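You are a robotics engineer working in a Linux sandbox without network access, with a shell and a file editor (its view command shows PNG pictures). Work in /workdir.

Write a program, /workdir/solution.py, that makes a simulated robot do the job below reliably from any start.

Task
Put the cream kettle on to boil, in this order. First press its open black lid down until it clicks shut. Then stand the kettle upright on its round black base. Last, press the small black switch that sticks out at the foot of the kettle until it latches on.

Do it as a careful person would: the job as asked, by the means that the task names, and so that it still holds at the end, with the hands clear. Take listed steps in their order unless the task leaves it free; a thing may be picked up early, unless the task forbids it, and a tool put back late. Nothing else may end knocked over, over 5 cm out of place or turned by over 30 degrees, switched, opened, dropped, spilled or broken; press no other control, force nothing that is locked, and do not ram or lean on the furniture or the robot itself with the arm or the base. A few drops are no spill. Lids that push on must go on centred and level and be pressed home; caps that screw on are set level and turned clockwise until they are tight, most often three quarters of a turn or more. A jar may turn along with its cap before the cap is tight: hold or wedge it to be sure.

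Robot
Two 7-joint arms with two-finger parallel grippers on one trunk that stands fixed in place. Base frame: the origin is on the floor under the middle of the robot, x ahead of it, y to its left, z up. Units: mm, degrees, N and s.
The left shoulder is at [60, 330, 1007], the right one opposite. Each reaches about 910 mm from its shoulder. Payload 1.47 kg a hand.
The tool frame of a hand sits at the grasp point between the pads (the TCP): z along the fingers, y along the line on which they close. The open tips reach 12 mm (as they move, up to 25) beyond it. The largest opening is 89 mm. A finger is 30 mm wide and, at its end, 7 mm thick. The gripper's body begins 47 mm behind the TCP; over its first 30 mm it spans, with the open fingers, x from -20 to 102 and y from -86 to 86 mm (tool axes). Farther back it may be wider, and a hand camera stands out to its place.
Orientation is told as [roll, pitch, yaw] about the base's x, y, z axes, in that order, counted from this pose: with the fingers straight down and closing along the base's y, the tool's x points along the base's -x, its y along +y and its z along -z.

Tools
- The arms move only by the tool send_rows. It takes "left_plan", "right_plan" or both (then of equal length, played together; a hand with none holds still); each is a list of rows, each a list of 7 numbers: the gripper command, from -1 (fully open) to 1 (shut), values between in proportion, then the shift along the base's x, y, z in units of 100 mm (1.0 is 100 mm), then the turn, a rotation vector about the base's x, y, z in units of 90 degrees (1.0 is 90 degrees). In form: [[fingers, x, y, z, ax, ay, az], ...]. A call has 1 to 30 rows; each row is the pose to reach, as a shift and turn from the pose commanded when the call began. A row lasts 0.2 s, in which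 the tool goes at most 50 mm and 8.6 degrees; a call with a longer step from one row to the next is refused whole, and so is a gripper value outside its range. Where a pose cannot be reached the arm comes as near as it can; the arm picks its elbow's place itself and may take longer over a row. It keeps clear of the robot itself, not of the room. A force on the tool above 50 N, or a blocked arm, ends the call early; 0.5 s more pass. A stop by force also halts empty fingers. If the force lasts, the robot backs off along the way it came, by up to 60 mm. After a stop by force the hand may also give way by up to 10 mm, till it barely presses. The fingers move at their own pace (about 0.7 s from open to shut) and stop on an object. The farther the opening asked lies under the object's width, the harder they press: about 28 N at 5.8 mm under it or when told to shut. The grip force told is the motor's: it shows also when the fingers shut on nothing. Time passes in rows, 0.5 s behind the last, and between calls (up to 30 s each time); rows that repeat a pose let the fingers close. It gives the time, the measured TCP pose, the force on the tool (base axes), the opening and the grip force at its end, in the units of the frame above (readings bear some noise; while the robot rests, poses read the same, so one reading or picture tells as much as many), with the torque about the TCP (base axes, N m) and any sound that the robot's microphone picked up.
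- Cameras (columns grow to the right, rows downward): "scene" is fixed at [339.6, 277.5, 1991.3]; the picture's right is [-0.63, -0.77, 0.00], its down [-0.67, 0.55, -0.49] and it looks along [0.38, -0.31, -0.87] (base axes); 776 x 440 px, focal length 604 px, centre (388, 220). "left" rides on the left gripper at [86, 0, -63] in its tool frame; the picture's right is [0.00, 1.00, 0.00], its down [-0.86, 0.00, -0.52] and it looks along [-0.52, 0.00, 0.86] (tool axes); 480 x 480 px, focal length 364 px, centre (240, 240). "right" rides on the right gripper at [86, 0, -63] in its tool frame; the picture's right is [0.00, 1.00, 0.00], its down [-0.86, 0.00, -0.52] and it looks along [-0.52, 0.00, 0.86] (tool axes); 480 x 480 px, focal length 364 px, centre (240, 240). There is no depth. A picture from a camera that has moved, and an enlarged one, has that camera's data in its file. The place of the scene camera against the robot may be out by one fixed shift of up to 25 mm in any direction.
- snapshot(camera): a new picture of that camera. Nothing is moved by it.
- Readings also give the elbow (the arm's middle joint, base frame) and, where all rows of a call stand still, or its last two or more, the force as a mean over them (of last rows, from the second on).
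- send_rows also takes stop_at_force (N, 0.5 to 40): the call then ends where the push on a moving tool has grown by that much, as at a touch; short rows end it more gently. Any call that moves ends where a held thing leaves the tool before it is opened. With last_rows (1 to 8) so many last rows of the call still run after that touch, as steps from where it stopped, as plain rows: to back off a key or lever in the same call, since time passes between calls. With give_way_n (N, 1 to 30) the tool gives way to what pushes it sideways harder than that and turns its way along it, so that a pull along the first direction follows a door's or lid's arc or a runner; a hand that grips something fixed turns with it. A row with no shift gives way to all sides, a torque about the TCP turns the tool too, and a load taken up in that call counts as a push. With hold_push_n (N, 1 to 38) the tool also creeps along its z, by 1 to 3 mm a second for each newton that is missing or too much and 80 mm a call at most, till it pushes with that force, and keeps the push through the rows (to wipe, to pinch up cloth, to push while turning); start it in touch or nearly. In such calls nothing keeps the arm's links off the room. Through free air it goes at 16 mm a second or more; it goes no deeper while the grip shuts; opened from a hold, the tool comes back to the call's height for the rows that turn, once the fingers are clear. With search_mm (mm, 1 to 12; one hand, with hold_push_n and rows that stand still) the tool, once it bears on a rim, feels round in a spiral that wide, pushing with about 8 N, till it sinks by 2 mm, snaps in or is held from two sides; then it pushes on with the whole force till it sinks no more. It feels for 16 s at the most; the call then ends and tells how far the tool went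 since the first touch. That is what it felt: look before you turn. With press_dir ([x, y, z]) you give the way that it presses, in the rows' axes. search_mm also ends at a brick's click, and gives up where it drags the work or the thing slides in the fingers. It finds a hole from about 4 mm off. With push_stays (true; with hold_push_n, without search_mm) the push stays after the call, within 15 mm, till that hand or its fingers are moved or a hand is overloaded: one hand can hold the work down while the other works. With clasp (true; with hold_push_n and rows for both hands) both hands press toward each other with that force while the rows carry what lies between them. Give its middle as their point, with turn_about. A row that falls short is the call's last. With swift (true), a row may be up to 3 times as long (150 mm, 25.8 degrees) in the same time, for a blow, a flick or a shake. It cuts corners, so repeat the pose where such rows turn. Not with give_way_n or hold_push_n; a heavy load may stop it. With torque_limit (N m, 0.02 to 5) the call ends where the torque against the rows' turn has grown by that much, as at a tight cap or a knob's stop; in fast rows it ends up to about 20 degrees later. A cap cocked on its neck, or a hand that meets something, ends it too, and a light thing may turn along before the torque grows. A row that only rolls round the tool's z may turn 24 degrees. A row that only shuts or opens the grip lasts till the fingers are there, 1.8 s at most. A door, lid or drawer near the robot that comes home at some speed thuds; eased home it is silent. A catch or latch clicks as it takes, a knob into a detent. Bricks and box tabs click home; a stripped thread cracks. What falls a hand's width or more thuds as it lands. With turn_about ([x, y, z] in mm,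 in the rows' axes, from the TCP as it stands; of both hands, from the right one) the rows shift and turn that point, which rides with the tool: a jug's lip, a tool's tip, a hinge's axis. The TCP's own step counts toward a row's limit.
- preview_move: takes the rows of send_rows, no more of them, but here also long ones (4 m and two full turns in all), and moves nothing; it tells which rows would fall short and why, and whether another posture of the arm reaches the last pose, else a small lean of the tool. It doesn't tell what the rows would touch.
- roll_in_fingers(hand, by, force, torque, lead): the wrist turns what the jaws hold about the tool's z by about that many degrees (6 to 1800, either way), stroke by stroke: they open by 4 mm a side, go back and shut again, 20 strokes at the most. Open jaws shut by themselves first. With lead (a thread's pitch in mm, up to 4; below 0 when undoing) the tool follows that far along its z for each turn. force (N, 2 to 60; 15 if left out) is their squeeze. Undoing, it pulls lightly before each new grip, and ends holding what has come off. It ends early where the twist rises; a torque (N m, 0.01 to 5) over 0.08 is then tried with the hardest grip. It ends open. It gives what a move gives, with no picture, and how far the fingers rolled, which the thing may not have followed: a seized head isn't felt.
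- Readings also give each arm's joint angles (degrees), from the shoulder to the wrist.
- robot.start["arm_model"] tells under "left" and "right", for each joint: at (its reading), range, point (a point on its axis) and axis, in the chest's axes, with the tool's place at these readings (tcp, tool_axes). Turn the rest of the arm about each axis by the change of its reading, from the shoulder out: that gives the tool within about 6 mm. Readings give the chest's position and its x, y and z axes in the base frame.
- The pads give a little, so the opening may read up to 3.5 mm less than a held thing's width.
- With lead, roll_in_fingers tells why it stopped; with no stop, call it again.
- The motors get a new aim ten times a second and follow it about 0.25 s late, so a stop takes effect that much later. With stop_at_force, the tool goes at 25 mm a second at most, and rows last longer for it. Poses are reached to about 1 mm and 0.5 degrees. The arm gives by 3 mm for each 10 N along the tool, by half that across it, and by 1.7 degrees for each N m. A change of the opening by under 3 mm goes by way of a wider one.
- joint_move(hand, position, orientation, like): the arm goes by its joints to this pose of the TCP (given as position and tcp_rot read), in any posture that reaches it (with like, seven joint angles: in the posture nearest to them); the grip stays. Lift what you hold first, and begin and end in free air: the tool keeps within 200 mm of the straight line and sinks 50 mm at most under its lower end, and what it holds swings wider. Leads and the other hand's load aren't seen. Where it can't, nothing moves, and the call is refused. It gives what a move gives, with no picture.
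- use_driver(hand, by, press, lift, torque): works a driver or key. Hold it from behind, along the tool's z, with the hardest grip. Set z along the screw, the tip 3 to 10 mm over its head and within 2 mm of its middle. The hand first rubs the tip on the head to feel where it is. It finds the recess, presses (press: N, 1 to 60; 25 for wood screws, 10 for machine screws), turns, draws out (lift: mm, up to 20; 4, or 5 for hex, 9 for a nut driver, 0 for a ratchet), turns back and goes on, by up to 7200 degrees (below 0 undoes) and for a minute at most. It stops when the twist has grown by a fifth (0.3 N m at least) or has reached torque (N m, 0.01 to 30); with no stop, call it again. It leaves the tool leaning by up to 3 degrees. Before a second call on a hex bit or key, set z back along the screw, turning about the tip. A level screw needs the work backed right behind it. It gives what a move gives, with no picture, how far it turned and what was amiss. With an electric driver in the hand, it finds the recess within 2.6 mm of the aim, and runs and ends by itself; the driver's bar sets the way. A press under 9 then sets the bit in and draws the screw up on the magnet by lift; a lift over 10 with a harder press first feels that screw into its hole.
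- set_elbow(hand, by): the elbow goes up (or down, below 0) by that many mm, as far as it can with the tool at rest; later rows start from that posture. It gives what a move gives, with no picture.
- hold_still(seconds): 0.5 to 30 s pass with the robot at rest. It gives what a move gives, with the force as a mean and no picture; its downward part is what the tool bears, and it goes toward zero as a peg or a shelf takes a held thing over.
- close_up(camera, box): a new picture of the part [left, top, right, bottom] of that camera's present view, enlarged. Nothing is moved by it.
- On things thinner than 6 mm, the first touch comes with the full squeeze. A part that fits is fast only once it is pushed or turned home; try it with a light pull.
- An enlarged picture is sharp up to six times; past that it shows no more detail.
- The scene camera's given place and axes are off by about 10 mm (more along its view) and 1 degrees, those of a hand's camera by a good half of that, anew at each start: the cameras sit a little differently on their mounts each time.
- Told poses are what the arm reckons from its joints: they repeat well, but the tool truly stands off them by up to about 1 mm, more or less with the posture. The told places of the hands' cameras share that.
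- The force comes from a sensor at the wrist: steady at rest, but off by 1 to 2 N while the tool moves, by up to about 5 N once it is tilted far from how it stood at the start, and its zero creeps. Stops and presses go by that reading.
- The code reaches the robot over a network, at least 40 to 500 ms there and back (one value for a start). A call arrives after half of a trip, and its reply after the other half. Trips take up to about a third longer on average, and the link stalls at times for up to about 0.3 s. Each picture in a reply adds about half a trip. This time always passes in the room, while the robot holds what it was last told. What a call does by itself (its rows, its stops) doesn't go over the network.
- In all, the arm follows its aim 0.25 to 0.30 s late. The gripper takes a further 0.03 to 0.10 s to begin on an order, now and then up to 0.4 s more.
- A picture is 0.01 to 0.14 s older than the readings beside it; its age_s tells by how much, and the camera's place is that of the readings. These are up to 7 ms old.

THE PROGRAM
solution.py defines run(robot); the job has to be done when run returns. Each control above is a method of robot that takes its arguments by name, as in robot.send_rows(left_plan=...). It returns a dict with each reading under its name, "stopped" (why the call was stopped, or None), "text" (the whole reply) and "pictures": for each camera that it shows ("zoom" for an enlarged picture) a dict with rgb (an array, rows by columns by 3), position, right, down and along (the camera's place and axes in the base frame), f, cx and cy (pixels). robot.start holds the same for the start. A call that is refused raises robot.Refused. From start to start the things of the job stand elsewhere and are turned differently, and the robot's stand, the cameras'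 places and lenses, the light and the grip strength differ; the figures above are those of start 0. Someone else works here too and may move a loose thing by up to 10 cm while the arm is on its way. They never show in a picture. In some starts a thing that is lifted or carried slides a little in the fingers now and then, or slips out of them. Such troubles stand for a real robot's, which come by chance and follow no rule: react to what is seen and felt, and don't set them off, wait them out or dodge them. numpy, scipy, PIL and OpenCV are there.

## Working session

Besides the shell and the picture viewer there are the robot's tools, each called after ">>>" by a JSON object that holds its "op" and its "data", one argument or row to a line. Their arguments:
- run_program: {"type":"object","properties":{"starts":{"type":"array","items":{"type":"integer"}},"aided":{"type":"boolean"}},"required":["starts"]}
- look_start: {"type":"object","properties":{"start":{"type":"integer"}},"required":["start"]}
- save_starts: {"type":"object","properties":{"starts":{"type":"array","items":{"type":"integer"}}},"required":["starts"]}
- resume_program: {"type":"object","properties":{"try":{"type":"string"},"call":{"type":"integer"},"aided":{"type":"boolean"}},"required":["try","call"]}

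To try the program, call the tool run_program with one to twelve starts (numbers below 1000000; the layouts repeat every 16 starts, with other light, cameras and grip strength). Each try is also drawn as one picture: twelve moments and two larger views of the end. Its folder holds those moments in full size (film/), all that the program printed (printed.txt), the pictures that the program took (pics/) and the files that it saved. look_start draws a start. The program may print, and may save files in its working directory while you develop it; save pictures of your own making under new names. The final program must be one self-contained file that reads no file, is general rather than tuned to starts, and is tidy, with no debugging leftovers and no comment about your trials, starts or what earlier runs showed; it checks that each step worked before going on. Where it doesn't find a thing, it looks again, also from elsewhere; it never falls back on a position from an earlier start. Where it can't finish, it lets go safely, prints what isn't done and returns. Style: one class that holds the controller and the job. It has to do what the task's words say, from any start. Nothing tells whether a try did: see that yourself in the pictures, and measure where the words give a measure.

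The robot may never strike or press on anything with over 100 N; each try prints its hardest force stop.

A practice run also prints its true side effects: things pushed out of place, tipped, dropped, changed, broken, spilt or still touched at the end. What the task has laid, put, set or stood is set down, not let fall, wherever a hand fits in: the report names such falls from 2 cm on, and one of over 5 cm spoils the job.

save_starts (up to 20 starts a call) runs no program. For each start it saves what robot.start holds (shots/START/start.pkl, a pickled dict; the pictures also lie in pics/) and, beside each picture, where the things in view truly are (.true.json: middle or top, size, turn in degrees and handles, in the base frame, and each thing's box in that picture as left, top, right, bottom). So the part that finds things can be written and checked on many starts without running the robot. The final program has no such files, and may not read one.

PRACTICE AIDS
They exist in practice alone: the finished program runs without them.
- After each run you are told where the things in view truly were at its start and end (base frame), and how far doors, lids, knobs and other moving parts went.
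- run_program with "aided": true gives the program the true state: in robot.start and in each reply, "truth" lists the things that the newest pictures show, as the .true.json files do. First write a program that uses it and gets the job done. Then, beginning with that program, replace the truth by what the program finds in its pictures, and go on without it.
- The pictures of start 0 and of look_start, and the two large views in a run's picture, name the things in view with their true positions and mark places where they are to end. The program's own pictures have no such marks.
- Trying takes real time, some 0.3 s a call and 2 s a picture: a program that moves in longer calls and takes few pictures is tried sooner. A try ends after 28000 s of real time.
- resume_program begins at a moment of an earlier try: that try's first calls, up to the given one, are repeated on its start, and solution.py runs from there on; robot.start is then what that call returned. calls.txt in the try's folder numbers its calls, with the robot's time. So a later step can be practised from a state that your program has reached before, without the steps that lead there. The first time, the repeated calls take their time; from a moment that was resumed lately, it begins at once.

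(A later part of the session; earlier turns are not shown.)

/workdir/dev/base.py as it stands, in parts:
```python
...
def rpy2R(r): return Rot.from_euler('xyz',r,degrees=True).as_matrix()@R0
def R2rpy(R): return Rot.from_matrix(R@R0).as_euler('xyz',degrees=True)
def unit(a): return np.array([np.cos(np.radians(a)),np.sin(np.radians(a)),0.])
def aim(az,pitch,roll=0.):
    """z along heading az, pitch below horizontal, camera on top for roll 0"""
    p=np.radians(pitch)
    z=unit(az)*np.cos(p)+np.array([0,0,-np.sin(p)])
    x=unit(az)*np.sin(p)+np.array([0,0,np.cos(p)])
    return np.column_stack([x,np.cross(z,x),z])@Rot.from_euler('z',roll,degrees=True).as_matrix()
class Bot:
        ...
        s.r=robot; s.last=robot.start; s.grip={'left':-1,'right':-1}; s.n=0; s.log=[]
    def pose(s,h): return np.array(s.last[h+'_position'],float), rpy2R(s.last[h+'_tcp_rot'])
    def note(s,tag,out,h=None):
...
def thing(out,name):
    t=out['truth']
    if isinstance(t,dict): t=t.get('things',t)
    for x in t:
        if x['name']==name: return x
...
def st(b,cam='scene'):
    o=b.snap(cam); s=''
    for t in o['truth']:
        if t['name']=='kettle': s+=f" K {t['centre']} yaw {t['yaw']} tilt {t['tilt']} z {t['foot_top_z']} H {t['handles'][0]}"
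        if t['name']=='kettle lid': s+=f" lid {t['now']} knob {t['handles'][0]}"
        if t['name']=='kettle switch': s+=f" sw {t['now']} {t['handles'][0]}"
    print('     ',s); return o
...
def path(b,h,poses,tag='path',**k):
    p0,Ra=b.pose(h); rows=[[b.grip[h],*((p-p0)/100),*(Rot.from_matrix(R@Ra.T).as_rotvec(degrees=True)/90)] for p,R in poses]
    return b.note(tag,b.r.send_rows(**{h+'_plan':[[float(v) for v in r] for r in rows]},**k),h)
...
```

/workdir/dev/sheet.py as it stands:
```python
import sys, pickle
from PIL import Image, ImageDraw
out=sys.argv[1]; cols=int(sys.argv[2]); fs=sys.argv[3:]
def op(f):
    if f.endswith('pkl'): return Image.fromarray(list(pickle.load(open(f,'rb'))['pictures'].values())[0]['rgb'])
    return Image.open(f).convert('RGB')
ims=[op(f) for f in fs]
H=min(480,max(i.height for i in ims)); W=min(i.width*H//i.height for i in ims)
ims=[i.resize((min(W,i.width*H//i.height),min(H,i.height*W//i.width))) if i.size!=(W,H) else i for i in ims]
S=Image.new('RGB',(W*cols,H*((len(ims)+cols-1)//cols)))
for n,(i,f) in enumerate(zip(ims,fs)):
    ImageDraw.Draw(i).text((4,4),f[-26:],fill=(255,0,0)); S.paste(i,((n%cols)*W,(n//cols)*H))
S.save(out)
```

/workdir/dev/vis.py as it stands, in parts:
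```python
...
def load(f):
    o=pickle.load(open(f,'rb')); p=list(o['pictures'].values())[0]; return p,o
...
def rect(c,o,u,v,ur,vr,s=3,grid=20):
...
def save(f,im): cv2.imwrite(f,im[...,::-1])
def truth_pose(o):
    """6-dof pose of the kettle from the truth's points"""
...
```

```bash
cd /workdir/dev; cat > t1.py <<'E'
from vis import *
d='../runs/009_start12/'
ims=[]
for f in ['k_17_right_open','k_26_right_shut']:
    c,o=load(d+f+'.pkl'); p,R=truth_pose(o); R=R.as_matrix()
    ims.append(rect(c,p,R[:,0],R[:,2],(-100,150),(-10,320),s=3))
save('/tmp/a.png',np.hstack(ims))
c,o=load(d+'k_35_rightz_base.pkl'); B=np.array(thing(o,'kettle base')['top']); print(B)
i1=rect(c,B+[0,0,5],unit(0),unit(90),(-110,110),(-110,110),s=3.5,grid=10)
c,o=load(d+'k_31_scenez_shut.pkl'); p,R=truth_pose(o)
c,o=load(d+'k_26_right_shut.pkl'); p,R=truth_pose(o); R=R.as_matrix()
i2=rect(c,p+[0,0,26],R@unit(-60),R@unit(30),(50,150),(-55,55),s=7,grid=10)
save('/tmp/b.png',np.hstack([i1,i2]))
E
python t1.py
```

```text
[ 967. -202.  927.]
```

View /tmp/a.png

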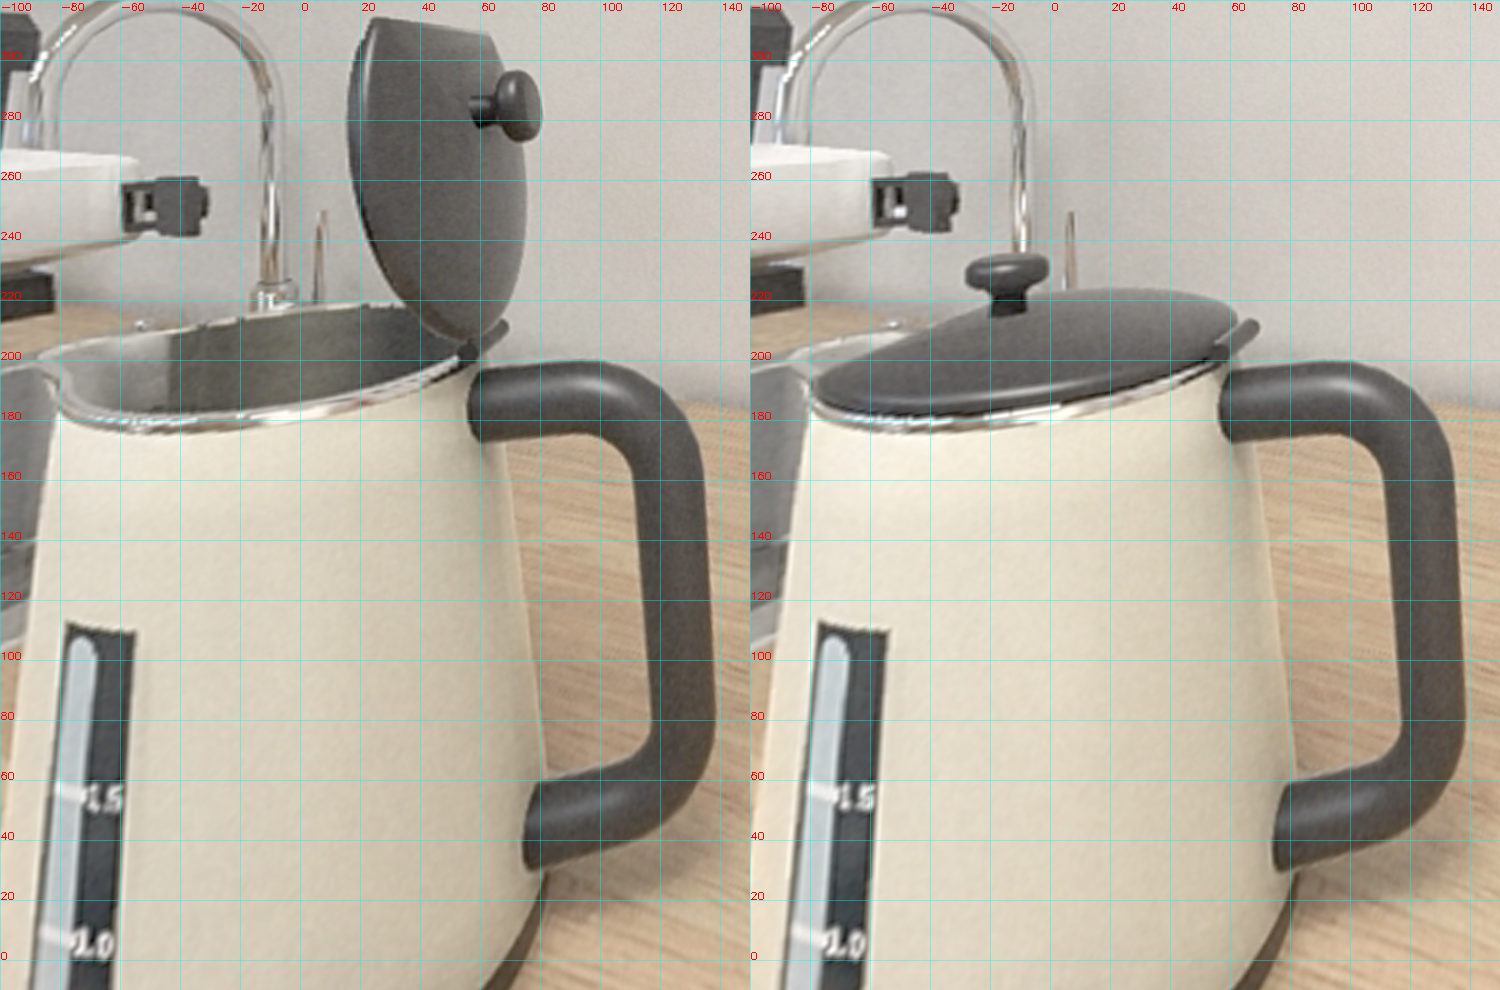

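View /tmp/b.png

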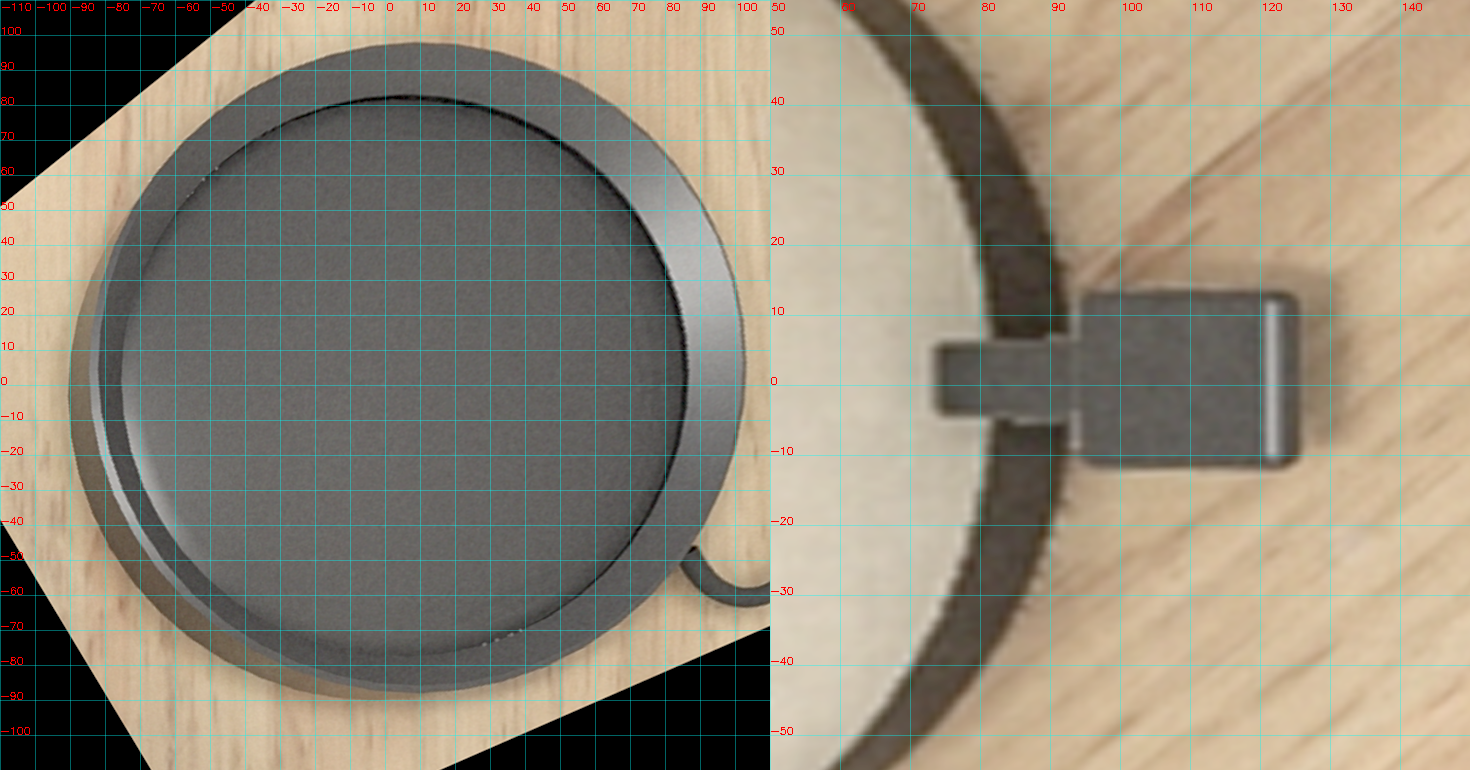

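```bash
cd /workdir/dev; cat > model.py <<'E'
import numpy as np, cv2
from scipy.spatial.transform import Rotation
from scipy.ndimage import map_coordinates
K=dict(foot_r=75.,foot_h=10.,b0=77.,b1=78.,b2=72.,b3=61.,
 tube=11.5,h0z=182.,h1x=96.,h1z=184.,h2x=112.,h2z=178.,h3x=122.,h3z=160.,h4x=127.,h4z=76.,h5x=122.,h5z=58.,h6x=108.,h6z=46.,h7z=37.,
 lid_r=59.,lid_c=61.,lid_cut=100.,lid_lo=-2.,lid_e=3.,lid_m=9.,lid_t=12.,knob_s=74.,knob_r=8.,knob_n=23.,knob_k=5.,
 pad_c=108.,pad_l=13.,pad_w=13.,pad_z=23.,pad_h=3.,stem_w=5.,
 base_r=92.,base_h=24.,base_r0=92.,
 fx=15.,fy=44.4,fz=12.,ft=7.,fz2=-8.,ft2=14.)
def length(*parts): return np.sqrt(sum(p*p for p in parts))
def box(p,middle,half,rounding=0.):
    q=np.abs(p-middle)-half+rounding
    return np.linalg.norm(np.maximum(q,0),axis=-1)+np.minimum(q.max(-1),0)-rounding
def polyline(u,v,corners):
    a=np.asarray(corners[:-1],float); e=np.diff(corners,axis=0)
    du,dv=u[...,None]-a[:,0],v[...,None]-a[:,1]
    t=np.clip((du*e[:,0]+dv*e[:,1])/(e*e).sum(1),0,1)
    return length(du-t*e[:,0],dv-t*e[:,1]).min(-1)
def lathe(p,profile):
    r,z=length(p[...,0],p[...,1]),p[...,2]
    radii,heights=np.transpose(profile)
    d=polyline(r,z,[(0,heights[0]),*profile,(0,heights[-1])])
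    return np.where(r<np.interp(z,heights,radii,left=0,right=0),-d,d)
def rot(axis,deg): return Rotation.from_euler(axis,deg,degrees=True).as_matrix()
def body(p):
    wall=lathe(p,[(K['b0'],K['foot_h']),(K['b1'],25),(K['b2'],100),(K['b3'],196)])
    spout=length(polyline(p[...,0],p[...,2],[(-52,160),(-68,186)]),p[...,1])-12
    return np.minimum(wall,spout)
def foot(p): return lathe(p,[(K['foot_r'],0),(K['foot_r'],K['foot_h'])])
def handle(p):
    line=[(58,K['h0z'])]+[(K[f'h{i}x'],K[f'h{i}z']) for i in range(1,7)]+[(74,K['h7z'])]
    return length(polyline(p[...,0],p[...,2],line),p[...,1])-K['tube']
def lid(p):
    """hinge at the origin"""
    r=K['lid_r']
    plate=lathe(p+[K['lid_c'],0,0],[(r,K['lid_lo']),(r,K['lid_e']),(35,K['lid_m']),(5,K['lid_t'])])
    cut=-p[...,0]-K['lid_cut']
    plate=length(np.maximum(plate,0),np.maximum(cut,0))+np.minimum(np.maximum(plate,cut),0)
    knob=lathe(p+[K['knob_s'],0,0],[(K['knob_r'],K['knob_n']-.1),(K['knob_r'],K['knob_n']+.1)])-K['knob_k']
    return np.minimum(plate,knob)
def switch(p):
    """pivot at the origin"""
    z=K['pad_z']-22
    return np.minimum(box(p,[K['pad_c']-72,0,z],[K['pad_l'],K['pad_w'],K['pad_h']],2),box(p,[12,0,z],[14,K['stem_w'],K['pad_h']],1))
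def base(p): return lathe(p,[(K['base_r0'],0),(K['base_r'],K['base_h'])])
def fingers(p):
    q=np.stack([p[...,0],np.abs(p[...,1]),p[...,2]],-1)
    return box(q,[0,K['fy']+K['ft']/2,K['fz']-30],[K['fx'],K['ft']/2,30],1)
PARTS={'body':(body,[-85,-85,0],[85,85,205]),'foot':(foot,[-82,-82,-6],[82,82,16]),'handle':(handle,[50,-18,15],[146,18,202]),
 'lid':(lid,[-108,-66,-10],[6,66,36]),'switch':(switch,[-4,-20,-10],[56,20,12]),'base':(base,[-100,-100,-6],[100,100,32]),
 'fingers':(fingers,[-22,-60,-40],[22,60,18])}
def normal(f,p):
    g=np.stack([f(p+e)-f(p-e) for e in 0.05*np.eye(3)],-1); return g/(np.linalg.norm(g,axis=-1,keepdims=True)+1e-9)
def surfels(name,n=60000):
    f,lo,hi=PARTS[name]; p=np.random.default_rng(0).uniform(lo,hi,(n,3)); d=f(p); p=p[(d>0.3)&(d<6)]
    nn=normal(f,p); p=p-f(p)[:,None]*nn; ok=np.abs(f(p))<0.1
    return p[ok],nn[ok]
def frames(pos,R,lid_deg,sw_deg):
    S=R@rot('z',-60)
    return {'body':(pos,R),'foot':(pos,R),'handle':(pos,R),'lid':(pos+R@[61,0,199],R@rot('y',lid_deg)),'switch':(pos+S@[72,0,22],S@rot('y',sw_deg))}
def distances(F,p): return np.stack([PARTS[k][0]((p-o)@R) for k,(o,R) in F.items()],-1)
def march(F,eye,through,start,steps=40):
    """first part hit and its range"""
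    v=through-eye; v/=np.linalg.norm(v,axis=1,keepdims=True); t=np.full(len(v),float(start)); hit=np.full(len(v),-1); live=np.arange(len(v))
    for _ in range(steps):
        d=distances(F,eye+t[live,None]*v[live]); m=d.min(1); h=m<0.2
        hit[live[h]]=d.argmin(1)[h]; t[live]+=np.where(h,0,np.maximum(m,1.)); live=live[~h&(m<400)]
        if not len(live): break
    return hit,np.where(hit<0,np.inf,t)
def project(c,P):
    d=(P-c['position'])@np.array([c['right'],c['down'],c['along']]).T
    return c['f']*d[...,:2]/d[...,2:]+[c['cx'],c['cy']]
E
cat > cal.py <<'E'
from model import *
import vis,glob,pickle,sys,os,json
from base import thing,rpy2R
if os.path.exists('K.json'): K.update(json.load(open('K.json')))
def corrected(c,x):
    A=np.array([c['right'],c['down'],c['along']]).T; B=A@Rotation.from_rotvec(x[3:],degrees=True).as_matrix()
    return dict(c,position=np.array(c['position'])+A@x[:3],right=B[:,0],down=B[:,1],along=B[:,2])
def contour(F,S,c,names):
    eye=np.array(c['position']); out=[]; keys=list(F)
    for k in names:
        o,R=F[k]; p,n=S[k]; P=o+p@R.T; N=n@R.T; v=P-eye; v/=np.linalg.norm(v,axis=1,keepdims=True)
        i=np.flatnonzero(np.abs((N*v).sum(1))<0.06)
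        _,j=np.unique(np.round(p[i]/(2 if k=='fingers' else 4)),axis=0,return_index=True); i=i[j]
        P,N,p,n=P[i],N[i],p[i],n[i]; rng=np.linalg.norm(P-eye,axis=1)
        hi,ti=march(F,eye,P-1.5*N,20,80); ho,to=march(F,eye,P+2.5*N,20,80)
        ok=(hi==keys.index(k))&((ho<0)|((ho==0)&(k!='lid')&(k!='body')))
        if k=='handle': ok&=p[:,0]>85
        if k=='foot': ok&=p[:,2]<1
        if k=='body': ok&=(p[:,2]<185)&(p[:,2]>14)
        out.append((k,p[ok],n[ok]))
    if 'foot' in names:
        a=np.radians(np.arange(0,360,4)); o,R=F['foot']; u=np.stack([np.cos(a),np.sin(a),0*a],1); p=u*K['b0']+[0,0,K['foot_h']]
        P=o+p@R.T; v=P-eye; v/=np.linalg.norm(v,axis=1,keepdims=True)
        hi,_=march(F,eye,P-2*R[:,2]-2*u@R.T,20,80); ho,_=march(F,eye,P+4*R[:,2],20,80)
        ok=(((u@R.T)*v).sum(1)<-0.3)&(hi==1)&(ho==0); out.append(('seam',p[ok],np.tile([0,0,1.],(ok.sum(),1))))
    return out
def search(c,P,N,reach,colour=False):
    q=project(c,P); n=project(c,P+N*.1)-q; n/=np.linalg.norm(n,axis=1,keepdims=True); s=np.arange(-reach-1,reach+1.01,.25)
    t=n[:,::-1]*[1,-1]; xy=q[:,None,None]+s[None,:,None,None]*n[:,None,None]+np.array([-1,0,1])[None,None,:,None]*t[:,None,None]-.5
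    im=c['rgb'].astype(np.float32)
    ch=[map_coordinates(im[...,i],[xy[...,1],xy[...,0]],order=1,cval=np.nan).mean(2) for i in range(3)]
    if colour: g=np.sqrt(sum((x[:,8:]-x[:,:-8])**2 for x in ch)); lo=ch[0][:,:-8]; ok=np.ones_like(g,bool)
    else: x=ch[0]; g=x[:,8:]-x[:,:-8]; ok=x[:,:-8]<.75*x[:,8:]
    s=s[4:-4]; g=np.nan_to_num(g); w=g*ok*np.exp(-.5*(s/reach)**2); j=w.argmax(1); r=np.arange(len(j))
    near=(np.abs(s-s[j,None])<1.3)*np.maximum(g-.5*g[r,j,None],0); off=(near*s).sum(1)/(near.sum(1)+1e-9)
    good=(w[r,j]>20)&(j>0)&(j<len(s)-1)
    return q+off[:,None]*n,n,good
views=[]
for run,pat in (('009_start12',['k_1[2-9]*','k_2*','k_3*']),('002_start3',['k_*']),('008_start13',['k_*'])):
    for f in sorted(sum([glob.glob(f'../runs/{run}/{p}.pkl') for p in pat],[])):
        c,o=vis.load(f); cam='left' if '_left' in f else 'right' if '_right' in f else 'scene'
        T={t['name']:t for t in o.get('truth',[])}; F={}
        if all(k in T for k in('kettle','kettle lid','kettle switch')) and T['kettle']['tilt']==0:
            p,R=vis.truth_pose(o); yaw=R.as_euler('xyz',degrees=True)[2]; p[2]=910
            if run[2]=='8' and abs(yaw+102)>1.5: continue
            F=frames(p,rot('z',yaw),T['kettle lid']['now'],T['kettle switch']['now'])
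        if 'kettle base' in T and (F or 'base' in f): F['base']=(np.array([*T['kettle base']['top'][:2],910.]),np.eye(3))
        if not F: continue
        if 'body' not in F: F={**frames(np.array([0,0,0.]),np.eye(3),0,0),**F}; names=['base']
        else: names=[k for k in F]
        rd=o.get('reading')
        if cam!='scene':
            A=np.array([c['right'],c['down'],c['along']]).T
            if rd: F['fingers']=(np.array(rd[cam+'_position']),rpy2R(rd[cam+'_tcp_rot'])); 
            else: continue
            if rd[cam+'_width']>88: names.append('fingers')
            else: continue
        views.append(dict(f=f,c=c,cam=run+cam,F=F,names=names))
print(len(views),'views'); cams=sorted({v['cam'] for v in views}); X={k:np.zeros(6) for k in cams}
if os.path.exists('X.pkl'): X.update(pickle.load(open('X.pkl','rb')))
keys=list(K); K0=dict(K)
def fit(reach,shape):
    S={k:surfels(k) for k in PARTS}; J=[];r=[];tags=[]
    for v in views:
        c=corrected(v['c'],X[v['cam']]); v['draw']=[]
        for k,p,n in contour(v['F'],S,c,v['names']):
            if not len(p): continue
            o,R=v['F']['foot' if k=='seam' else k]; P=o+p@R.T; N=n@R.T; mmpx=np.linalg.norm(P-c['position'],axis=1)/c['f']
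            e,m,good=search(c,P,N,int(np.clip(reach/np.median(mmpx),2,25)),k=='body'); q=project(c,P); v['draw'].append((q,e,good))
            if k=='fingers': good&=p[:,2]>-5
            res=((e-q)*m).sum(1); j=np.zeros((len(p),6*len(cams)+len(keys))); b=6*cams.index(v['cam'])
            for i in range(6): j[:,b+i]=((project(corrected(v['c'],X[v['cam']]+.01*np.eye(6)[i]),P)-q)*m).sum(1)/.01
            dn=((project(c,P+.01*N)-q)*m).sum(1)/.01
            if shape:
                for i,key in enumerate(keys):
                    if k=='seam':
                        if key=='foot_h': j[:,6*len(cams)+i]=dn
                        if key=='b0': j[:,6*len(cams)+i]=((project(c,P+.01*(p*[1,1,0]/K['b0'])@R.T)-q)*m).sum(1)/.01
                        continue
                    f=PARTS[k][0]; d0=f(p+n); K[key]+=.01; d1=f(p+n); K[key]-=.01; j[:,6*len(cams)+i]=-(d1-d0)/.01*dn
            sg=np.hypot(.5,.4/mmpx)*(2 if k=='body' else 1); w=good/sg/np.sqrt(1+(res*mmpx/(reach/3))**2)**2/(3 if k=='fingers' else 1)
            J.append(j*w[:,None]); r.append(res*w); tags+=[(k,x) for x in (res*mmpx)[good]]
    J=np.vstack(J); r=np.concatenate(r); x=np.concatenate([X[k] for k in cams]+[[K[k]-K0[k] for k in keys]])
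    W=np.concatenate([[1/20]*3+[1]*3 if 'scene' in k else [1/5]*3+[2]*3 for k in cams]+[[.7]*len(keys)])**2*9
    dx=np.linalg.solve(J.T@J+np.diag(W),J.T@r-W*x)
    for i,k in enumerate(cams): X[k]+=dx[6*i:6*i+6]
    for i,k in enumerate(keys): K[k]+=dx[6*len(cams)+i]
    print(reach,{k:(round(np.median([x for a,x in tags if a==k]),2),round(np.median([abs(x) for a,x in tags if a==k]),2)) for k in sorted({a for a,_ in tags})}.__repr__().replace('np.float64',''),flush=True)
for a in sys.argv[1:]: fit(abs(float(a)),float(a)>0)
for k in cams: print(k,X[k].round(2))
print({k:round(float(v),1) for k,v in K.items()}); json.dump(K,open('K.json','w')); pickle.dump(X,open('X.pkl','wb'))
os.makedirs('/tmp/v',exist_ok=True)
for v in views:
    im=cv2.resize(v['c']['rgb'],None,fx=2,fy=2,interpolation=cv2.INTER_CUBIC)
    for q,e,g in v['draw']:
        for a,b,ok in zip(q,e,g):
            if abs(a).max()<2000: cv2.circle(im,tuple(int(x) for x in a*2),1,(0,255,0) if ok else (255,0,0),-1)
    vis.save('/tmp/v/'+v['f'][8:11]+os.path.basename(v['f'])[1:-4]+'.png',im)
E
time python cal.py -12 -8 -6 5 4 3 3; ls /tmp/v | tr '\n' ' '
```

```text
Traceback (most recent call last):
  File "/workdir/dev/cal.py", line 47, in <module>
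    if 'kettle base' in T and (F or 'base' in f): F['base']=(np.array([*T['kettle base']['top'][:2],910.]),np.eye(3))
                                                                        ~~~~~~~~~~~~~~~~^^^^^^^
KeyError: 'top'

real	0m0.431s
user	0m0.522s
sys	0m0.076s
ls: cannot access '/tmp/v': No such file or directory
```

```bash
cd /workdir/dev; sed -i "s/\*T\['kettle base'\]\['top'\]\[:2\]/*[x for k,x in T['kettle base'].items() if k in ('top','centre','middle')][0][:2]/" cal.py; time python cal.py -12 -8 -6 5 4 3 3; ls /tmp/v | tr '\n' ' '
```

```text
53 views
12.0 {'base': ((-1.48), (4.34)), 'body': ((-1.43), (2.3)), 'fingers': ((-0.86), (2.5)), 'foot': ((-1.44), (2.2)), 'handle': ((-0.26), (2.0)), 'lid': ((2.76), (3.61)), 'seam': ((8.09), (8.09)), 'switch': ((0.71), (2.56))}
8.0 {'base': ((-1.74), (2.65)), 'body': ((-0.8), (1.26)), 'fingers': ((-0.69), (1.44)), 'foot': ((0.05), (0.84)), 'handle': ((-0.34), (1.04)), 'lid': ((2.09), (2.51)), 'seam': ((5.84), (5.84)), 'switch': ((0.06), (1.53))}
6.0 {'base': ((-1.43), (1.76)), 'body': ((-0.78), (1.07)), 'fingers': ((-0.66), (1.43)), 'foot': ((0.41), (0.78)), 'handle': ((-0.36), (0.8)), 'lid': ((1.31), (2.01)), 'seam': ((4.96), (4.96)), 'switch': ((-0.32), (0.93))}
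5.0 {'base': ((-1.09), (1.5)), 'body': ((-0.69), (1.0)), 'fingers': ((-0.56), (1.36)), 'foot': ((0.48), (0.69)), 'handle': ((-0.38), (0.7)), 'lid': ((0.98), (1.66)), 'seam': ((4.3), (4.3)), 'switch': ((-0.35), (0.83))}
4.0 {'base': ((-0.99), (1.22)), 'body': ((-0.2), (0.53)), 'fingers': ((-0.42), (0.97)), 'foot': ((0.31), (0.51)), 'handle': ((-0.14), (0.48)), 'lid': ((0.42), (0.81)), 'switch': ((-0.19), (0.54))}
3.0 {'base': ((-0.6), (0.86)), 'body': ((-0.09), (0.43)), 'fingers': ((-0.23), (0.77)), 'foot': ((0.13), (0.38)), 'handle': ((-0.09), (0.42)), 'lid': ((0.16), (0.58)), 'switch': ((-0.02), (0.39))}
3.0 {'base': ((-0.41), (0.69)), 'body': ((-0.07), (0.4)), 'fingers': ((-0.11), (0.68)), 'foot': ((0.06), (0.39)), 'handle': ((-0.09), (0.41)), 'lid': ((0.09), (0.51)), 'switch': ((0.01), (0.34))}
002_start3right [-0.01 -0.25  0.83 -0.5   0.18 -0.07]
002_start3scene [0. 0. 0. 0. 0. 0.]
008_start13left [ 1.89  0.17 -6.63 -0.03 -0.78  0.57]
008_start13right [-4.34 -5.36 -1.28  0.45 -0.34  0.38]
008_start13scene [0. 0. 0. 0. 0. 0.]
009_start12left [-2.83  2.77 -0.44  0.18 -0.01 -0.16]
009_start12right [ 0.5  -0.11  6.09 -1.02 -0.13  0.58]
009_start12scene [0. 0. 0. 0. 0. 0.]
{'foot_r': 76.4, 'foot_h': 10.0, 'b0': 77.6, 'b1': 78.6, 'b2': 70.7, 'b3': 59.5, 'tube': 11.1, 'h0z': 180.7, 'h1x': 96.8, 'h1z': 181.0, 'h2x': 111.3, 'h2z': 175.7, 'h3x': 121.6, 'h3z': 160.1, 'h4x': 126.4, 'h4z': 74.5, 'h5x': 122.5, 'h5z': 57.8, 'h6x': 109.5, 'h6z': 45.5, 'h7z': 36.2, 'lid_r': 57.9, 'lid_c': 60.6, 'lid_cut': 99.6, 'lid_lo': -6.0, 'lid_e': 2.7, 'lid_m': 7.8, 'lid_t': 10.4, 'knob_s': 74.5, 'knob_r': 7.1, 'knob_n': 22.7, 'knob_k': 4.7, 'pad_c': 109.2, 'pad_l': 12.4, 'pad_w': 12.8, 'pad_z': 22.3, 'pad_h': 2.1, 'stem_w': 5.1, 'base_r': 90.3, 'base_h': 22.6, 'base_r0': 89.5, 'fx': 15.0, 'fy':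 44.4, 'fz': 11.4, 'ft': 5.9, 'fz2': -8.0, 'ft2': 14.0}
002_00_scenez.png 002_01_scenez.png 002_02_scene.png 002_03_right.png 002_04_right.png 002_05_right.png 002_06_right.png 002_07_right.png 002_08_right.png 002_09_right.png 002_10_right.png 008_00_scene.png 008_01_scenez.png 008_02_scene.png 008_03_scenez.png 008_04_right.png 008_06_right.png 008_07_right.png 008_08_right.png 008_09_left.png 008_10_scene.png 008_11_scenez.png 008_12_right.png 008_13_rightz.png 008_14_right.png 008_15_rightz.png 008_16_right.png 008_17_left.png 008_18_leftz.png 009_12_left_open.png 009_13_left_open.png 009_14_left_open.png 009_15_left_open.png 009_16_right_open.png 009_17_right_open.png 009_18_right_open.png 009_19_right_open.png 009_20_right_open.png 009_21_left_shut.png 009_22_left_shut.png 009_23_left_shut.png 009_24_left_shut.png 009_25_right_shut.png 009_26_right_shut.png 009_27_right_shut.png 009_28_right_shut.png 009_29_right_shut.png 009_30_scene_shut.png 009_31_scenez_shut.png 009_32_right_base.png 009_33_rightz_base.png 009_34_right_base.png 009_35_rightz_base.png 
real	1m57.052s
user	1m57.417s
sys	0m0.424s
```

```bash
cd /workdir/dev; python - <<'E'
import re,json
s=open('model.py').read()
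s=s.replace("v=through-eye; v/=np.linalg.norm(v,axis=1,keepdims=True); t=np.full(len(v),float(start));","v=through-eye; far=np.linalg.norm(v,axis=1); v/=far[:,None]; t=np.maximum(far-400,start);")
s=s.replace("live=live[~h&(m<400)]","live=live[~h&(t[live]<far[live]+500)]")
open('model.py','w').write(s)
K=json.load(open('K.json')); K['foot_h']=14.; json.dump(K,open('K.json','w'))
s=open('model.py').read().replace("foot_h=10.","foot_h=14."); open('model.py','w').write(s)
s=open('cal.py').read()
s=s.replace("keys=list(K); K0=dict(K)","keys=list(K); K0=dict(K)").replace("e,m,good=search(c,P,N,int(np.clip(reach/np.median(mmpx),2,25))","reach=abs(reach0)*(4 if 'scene' in v['cam'] and not shape else 1); e,m,good=search(c,P,N,int(np.clip(reach/np.median(mmpx),2,45))").replace("def fit(reach,shape):","def fit(reach0,shape):")
open('cal.py','w').write(s)
E
time python cal.py -8 -6 -4 -2.5 8 5 3 3 2.5; cd /tmp/v; python /workdir/dev/sheet.py /tmp/a.png 4 009_14* 009_17* 009_18* 009_22* 009_27* 009_33* 008_06* 008_12* 009_31* 008_01* 002_00* 008_16*
```

```text
53 views
8.0 {'base': ((-0.21), (1.06)), 'body': ((-0.07), (5.57)), 'fingers': ((0.09), (0.7)), 'foot': ((0.24), (0.51)), 'handle': ((-0.18), (0.67)), 'lid': ((0.08), (0.89)), 'seam': ((1.31), (1.31)), 'switch': ((0.11), (0.75))}
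6.0 {'base': ((0.0), (0.89)), 'body': ((-0.05), (1.9)), 'fingers': ((0.08), (0.68)), 'foot': ((0.17), (0.5)), 'handle': ((0.04), (0.67)), 'lid': ((0.22), (0.8)), 'seam': ((1.36), (1.36)), 'switch': ((0.06), (0.62))}
4.0 {'base': ((0.03), (0.61)), 'body': ((-0.13), (1.03)), 'fingers': ((0.06), (0.62)), 'foot': ((0.15), (0.5)), 'handle': ((0.19), (0.55)), 'lid': ((0.12), (0.55)), 'seam': ((1.34), (1.34)), 'switch': ((0.01), (0.55))}
2.5 {'base': ((-0.02), (0.42)), 'body': ((-0.02), (0.77)), 'fingers': ((-0.01), (0.52)), 'foot': ((0.1), (0.48)), 'handle': ((0.07), (0.46)), 'lid': ((0.06), (0.43)), 'seam': ((1.24), (1.24)), 'switch': ((0.03), (0.54))}
8.0 {'base': ((-0.07), (0.41)), 'body': ((-0.06), (0.81)), 'fingers': ((0.07), (0.61)), 'foot': ((0.16), (0.49)), 'handle': ((0.03), (0.45)), 'lid': ((0.13), (0.57)), 'seam': ((1.28), (1.28)), 'switch': ((0.11), (0.53))}
5.0 {'base': ((-0.04), (0.4)), 'body': ((0.07), (0.62)), 'fingers': ((0.15), (0.6)), 'foot': ((-0.07), (0.5)), 'handle': ((-0.07), (0.45)), 'lid': ((0.07), (0.55)), 'seam': ((0.31), (0.31)), 'switch': ((0.21), (0.48))}
3.0 {'base': ((-0.05), (0.39)), 'body': ((0.08), (0.53)), 'fingers': ((0.13), (0.52)), 'foot': ((-0.04), (0.48)), 'handle': ((-0.07), (0.44)), 'lid': ((0.05), (0.47)), 'seam': ((0.16), (0.23)), 'switch': ((0.09), (0.4))}
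3.0 {'base': ((-0.06), (0.38)), 'body': ((0.04), (0.51)), 'fingers': ((0.09), (0.48)), 'foot': ((-0.01), (0.46)), 'handle': ((-0.06), (0.43)), 'lid': ((0.04), (0.46)), 'seam': ((0.17), (0.23)), 'switch': ((0.09), (0.4))}
2.5 {'base': ((-0.06), (0.38)), 'body': ((0.02), (0.5)), 'fingers': ((0.04), (0.46)), 'foot': ((-0.0), (0.46)), 'handle': ((-0.06), (0.42)), 'lid': ((0.02), (0.42)), 'seam': ((0.18), (0.24)), 'switch': ((0.1), (0.39))}
002_start3right [ 1.1   1.25  0.81 -0.35  0.03  0.06]
002_start3scene [-0.33 -2.02 17.98  0.74 -0.61 -0.52]
008_start13left [ 1.68 -0.21 -7.45 -0.1  -0.84  0.58]
008_start13right [-4.38 -5.38 -1.31  0.43 -0.35  0.35]
008_start13scene [ 5.54 -9.8  -2.9   0.1  -0.37  0.68]
009_start12left [-3.06  2.15 -0.93  0.07  0.02 -0.17]
009_start12right [ 0.65  0.36  5.91 -0.99 -0.17  0.58]
009_start12scene [17.76 10.69 -6.6   0.43  0.07 -0.31]
{'foot_r': 76.9, 'foot_h': 15.3, 'b0': 78.2, 'b1': 78.7, 'b2': 70.8, 'b3': 59.6, 'tube': 11.2, 'h0z': 179.9, 'h1x': 97.6, 'h1z': 180.4, 'h2x': 111.5, 'h2z': 174.7, 'h3x': 121.4, 'h3z': 160.1, 'h4x': 126.5, 'h4z': 74.3, 'h5x': 122.6, 'h5z': 58.0, 'h6x': 110.1, 'h6z': 45.4, 'h7z': 35.5, 'lid_r': 58.0, 'lid_c': 60.7, 'lid_cut': 102.3, 'lid_lo': -6.7, 'lid_e': 2.6, 'lid_m': 8.1, 'lid_t': 10.1, 'knob_s': 74.3, 'knob_r': 7.1, 'knob_n': 22.5, 'knob_k': 4.7, 'pad_c': 110.1, 'pad_l': 13.2, 'pad_w': 12.9, 'pad_z': 21.9, 'pad_h': 1.8, 'stem_w': 5.4, 'base_r': 90.2, 'base_h': 22.1, 'base_r0': 89.5, 'fx': 15.2, 'fy': 44.5, 'fz': 11.2, 'ft': 7.8, 'fz2': -8.0, 'ft2': 14.0}
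real	3m17.622s
user	3m17.030s
sys	0m0.700s
```

View /tmp/a.png

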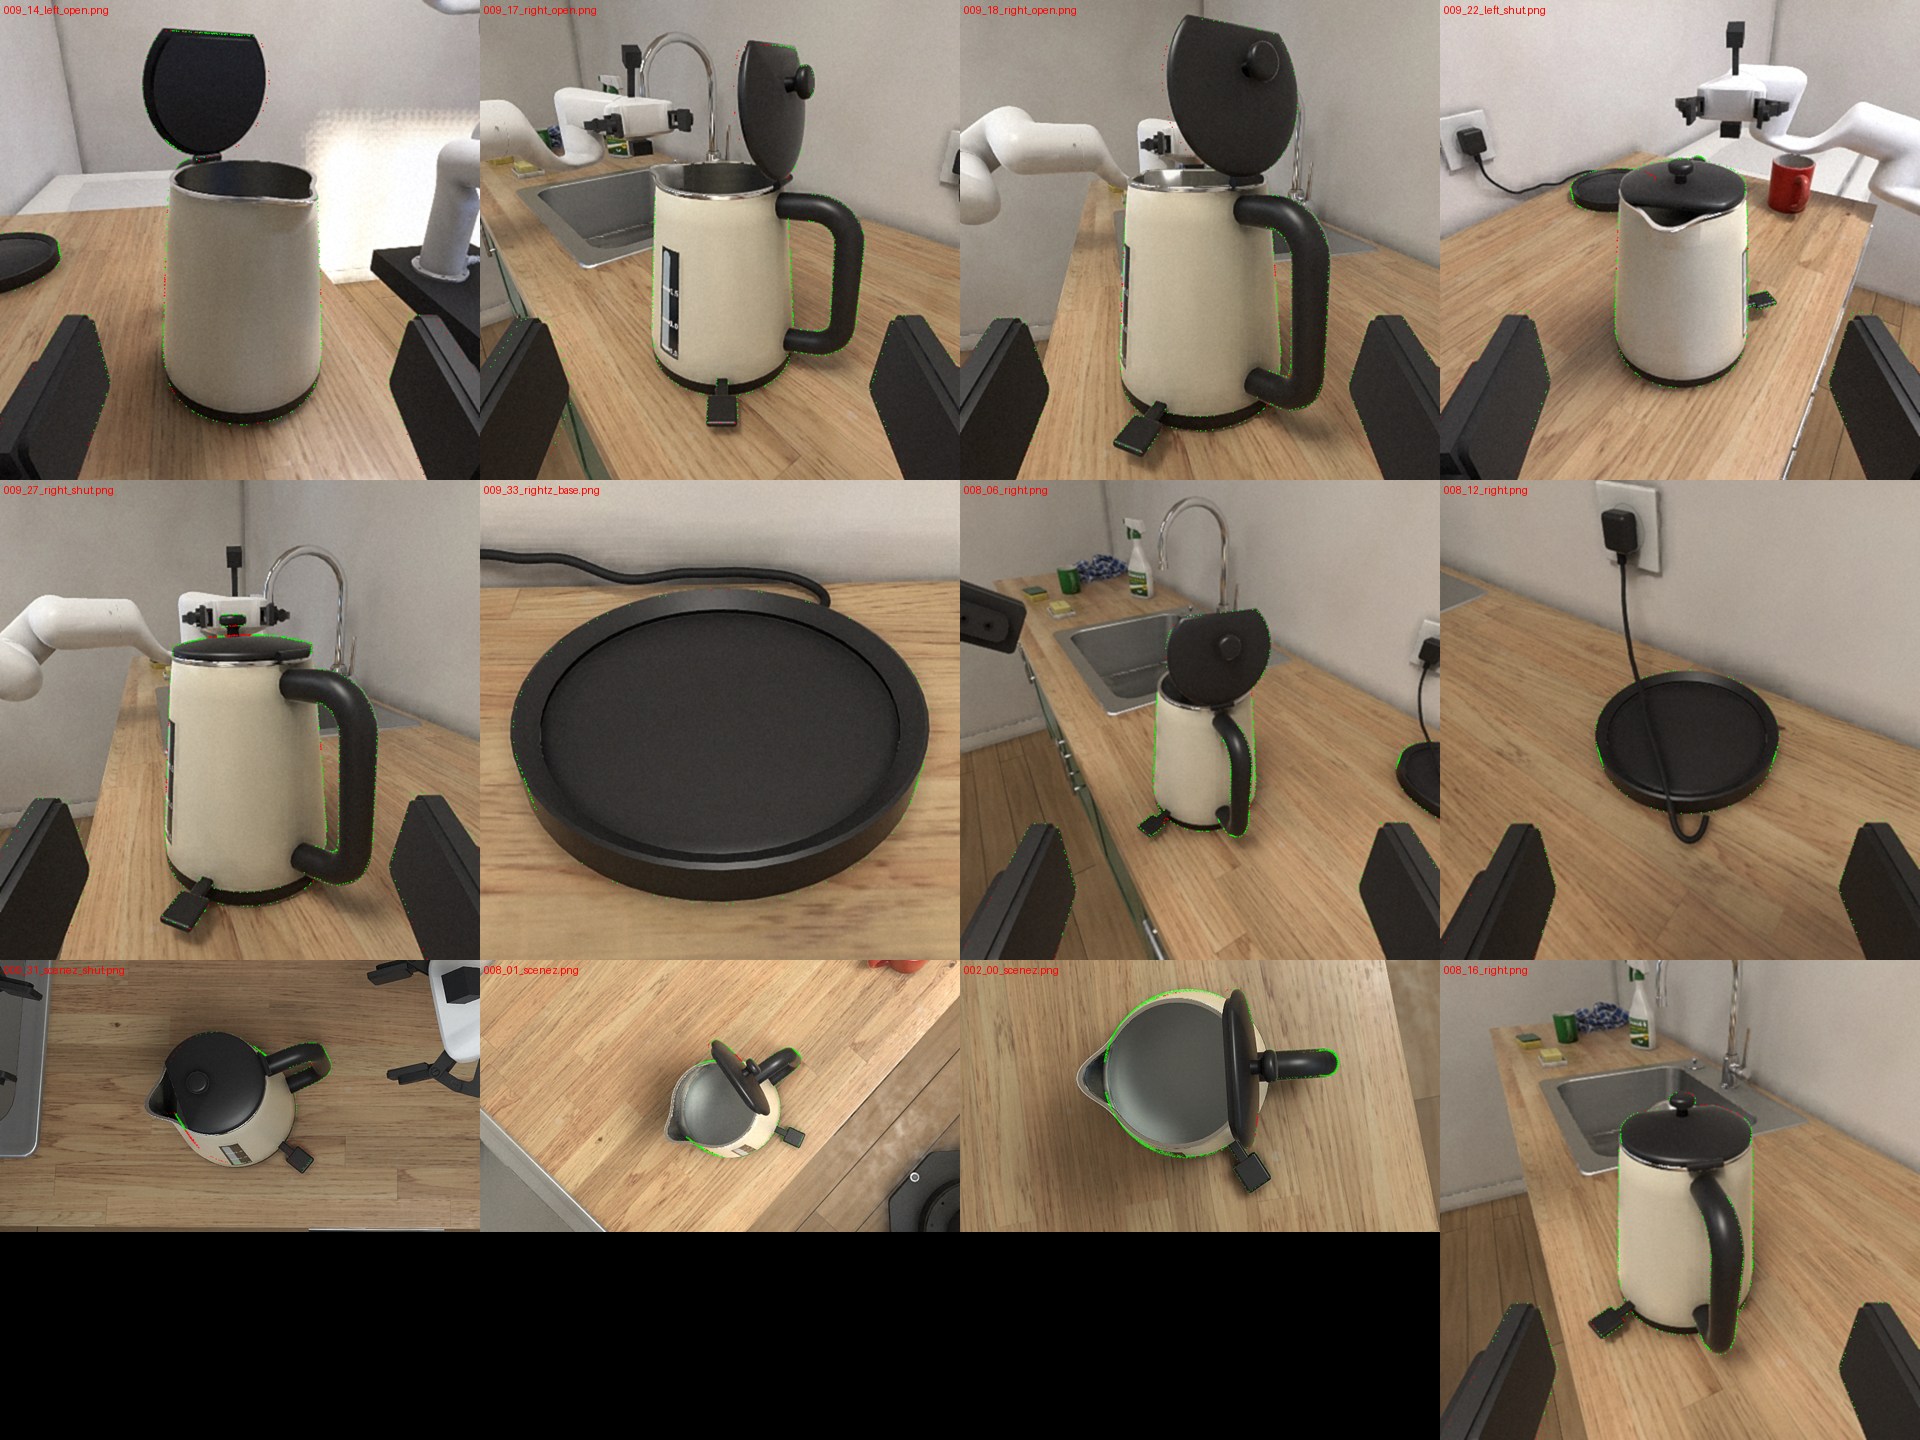

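```bash
cd /workdir/dev; cat > x9.py <<'E'
def run(robot):
    b=Bot(robot); log=[]
    def go(h,p,R,n=3):
        for _ in range(40):
            rows=b.rows(h,p,R,35,7); last=len(rows)<=n
            q0=b.last[h+'_joint angles']; a=b.pose(h)
            o=robot.send_rows(**{h+'_plan':[[float(v) for v in r] for r in rows[:n]]}); b.last=o
            log.append((h,q0,o[h+'_joint angles'],a,b.pose(h),len(rows[:n])))
            if last or 'reach' in o['text'] or o['stopped']: break
        print(h,np.round(p),np.round(R2rpy(R)),o[h+'_joint angles'],o[h+'_elbow'],[l[:150] for l in o['text'].split('\n') if 'reach' in l],o['stopped'])
    def roll(R,a): return R@Rot.from_euler('z',a,degrees=True).as_matrix()
    H=150
    for h,sg in (('right',1),('left',-1)):
        go(h,[400,-250*sg,1350],aim(30*sg,80,90*sg)); go(h,[480,-200*sg,1350],aim(30*sg,25))
        for i in range(2):
            b.last=robot.send_rows(**{h+'_plan':[[-1,0,0,0,0,0,0]]*15}); print('   still',b.last[h+'_joint angles'])
    go('left',[450,450,1400],aim(0,25))
    h='right'
    for P,az,pi,ro in (([700,60,1030+H],55,22,-45),([860,-250,1050+H],-5,22,-45),([600,60,1030+H],-20,22,-45),([930,-150,1050+H],0,20,-45),([720,0,1030+H],75,25,-45),([800,-260,980+H],20,45,0),([480,-200,1350],30,25,0)):
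        go(h,P,aim(az,pi,ro))
    for by in (-60,120):
        o=robot.set_elbow(hand=h,by=by); b.last=o; print('elbow',by,o[h+'_joint angles'],o[h+'_elbow'])
        go(h,[700,60,1030+H],aim(55,22,-45)); go(h,[480,-200,1350],aim(30,25))
    pickle.dump((log,robot.start['arm_model'],robot.start['chest position'],robot.start['chest axes']),open('log.pkl','wb'))
    o=robot.preview_move(right_plan=[[-1,2,0,0,0,0,0],[-1,5,0,0,0,0,0],[-1,6,0,0,0,0,0]]); print(o.keys(),o['text'][:700])
    o=robot.preview_move(right_plan=[[-1,1,0,0,0,0,0]]); print(o['text'][:300])
    print(list(robot.start.keys()))
E
cat base.py x9.py > ../solution.py
```

```text
(no output)
```

>>> {"op": "run_program", "data": {
  "starts": [4],
  "aided": true
}}

```text
start 4: the program ran to its end; ended at 100 s after 68 calls; force stops 0; side effects: none; picture: runs/010_start4/film.png
truly, at the start (base frame, mm): kettle lid middle [808.0, 227.0, 1166.0], turned to 81.8 degrees (shut 0.0, open 82.0); kettle middle [788.0, 236.0, 1008.0], turned -26.0 degrees; kettle base top [942.0, -200.0, 927.0], turned -22.0 degrees; kettle switch middle [767.0, 139.0, 932.0], turned to 0.0 degrees (shut 0.0, open 14.0)
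truly, at the end (base frame, mm): kettle lid middle [808.0, 227.0, 1166.0], turned to 81.8 degrees (shut 0.0, open 82.0); kettle middle [788.0, 236.0, 1008.0], turned -26.0 degrees; kettle base top [942.0, -200.0, 927.0], turned -22.0 degrees; kettle switch middle [767.0, 139.0, 932.0], turned to 0.0 degrees (shut 0.0, open 14.0); mug middle [600.0, -320.0, 957.0], turned 70.0 degrees
truly, parts that move: kettle lid turns from 0 (shut) to 82 (open) degrees: 81.8 at the start, 81.8 to 81.8 on the way, 81.8 at the end; kettle switch turns from 0 (shut) to 14 (open) degrees: 0 at the start, 0 to 0 on the way, 0 at the end; top sink unit drawer slides from 0 (shut) to 475 (open) mm: 0 at the start, 0 to 0 on the way, 0 at the end
the shoulder); short by 16.0 mm and 7.0 degrees)'] None
right [ 700   60 1180] [ 60.  41. -56.] [162.6, -92.5, -55.8, 82.1, -105.4, 55.9, -38.6] [354.0, -376.1, 1024.0] [] None
right [ 860 -250 1200] [  60.   41. -116.] [150.9, -80.4, -63.2, 69.2, -137.6, 67.9, -0.8] [332.1, -428.0, 1078.9] [] None
right [ 600   60 1180] [  60.   41. -131.] [175.2, -49.5, -88.3, 85.8, -118.2, 102.9, 45.7] [284.8, -295.9, 1199.1] ['right hand out of reach, approached as far as the arm can: row 2 (row 2: joint 1 at its end (1 is at the shoulder); short by 3.0 mm and 0.0 degrees)'] None
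right [ 930 -150 1200] [  63.   42. -109.] [175.3, -68.8, -88.2, 37.6, -123.5, 52.5, 1.3] [335.9, -300.1, 1114.1] ['right hand out of reach, approached as far as the arm can: row 1 (row 1: joint 1 at its end (1 is at the shoulder); short by 9.0 mm and 0.0 degrees)'] None
right [ 720    0 1180] [ 57.  40. -38.] [160.4, -85.7, -57.4, 65.1, -69.1, 63.5, -74.4] [347.9, -385.8, 1057.2] [] None
right [ 800 -260 1130] [   0.   45. -160.] [137.4, -72.2, -72.7, 73.1, -88.9, 67.4, 15.6] [296.2, -479.0, 1111.1] [] None
right [ 480 -200 1350] [   0.   65. -150.] [107.0, -71.0, -31.2, 115.1, -76.1, 73.0, 33.6] [162.9, -573.0, 1144.9] [] None
elbow -60 [133.3, -83.8, -21.0, 114.8, -96.0, 98.9, 35.3] [269.9, -524.9, 1087.1]
right [ 700   60 1180] [ 60.  41. -56.] [163.5, -93.9, -54.1, 82.6, -107.5, 57.3, -38.5] [353.9, -372.7, 1018.1] [] None
right [ 480 -200 1350] [   0.   65. -150.] [130.0, -82.4, -22.6, 114.7, -93.9, 95.7, 35.8] [258.1, -535.0, 1094.1] [] None
elbow 120 [77.2, -54.4, -33.1, 117.9, -48.8, 47.3, 21.4] [41.1, -543.8, 1212.9]
right [ 700   60 1180] [ 60.  41. -56.] [153.0, -58.6, -93.3, 83.7, -61.4, 22.2, -42.0] [308.0, -398.0, 1157.1] [] None
right [ 480 -200 1350] [   0.   65. -150.] [76.1, -54.2, -33.0, 118.6, -47.9, 46.0, 20.9] [36.8, -542.1, 1214.0] [] None
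dict_keys(['stopped', 'text', 'right hand would fall short', 'truth', 'pictures']) right hand would fall short: row 2, 3 (row 2: the arm is stretched; short by 164.0 mm and 0.0 degrees; no clear posture reaches the last pose from here)
every row is in reach
['stopped', 'text', 'time', 'left_position', 'left_tcp_rot', 'left_ft_force', 'left_wrist_torque', 'left_width', 'left_finger_force', 'left_joint angles', 'left_elbow', 'right_position', 'right_tcp_rot', 'right_ft_force', 'right_wrist_torque', 'right_width', 'right_finger_force', 'right_joint angles', 'right_elbow', 'chest position', 'chest axes', 'truth', 'pictures', 'arm_model']
```

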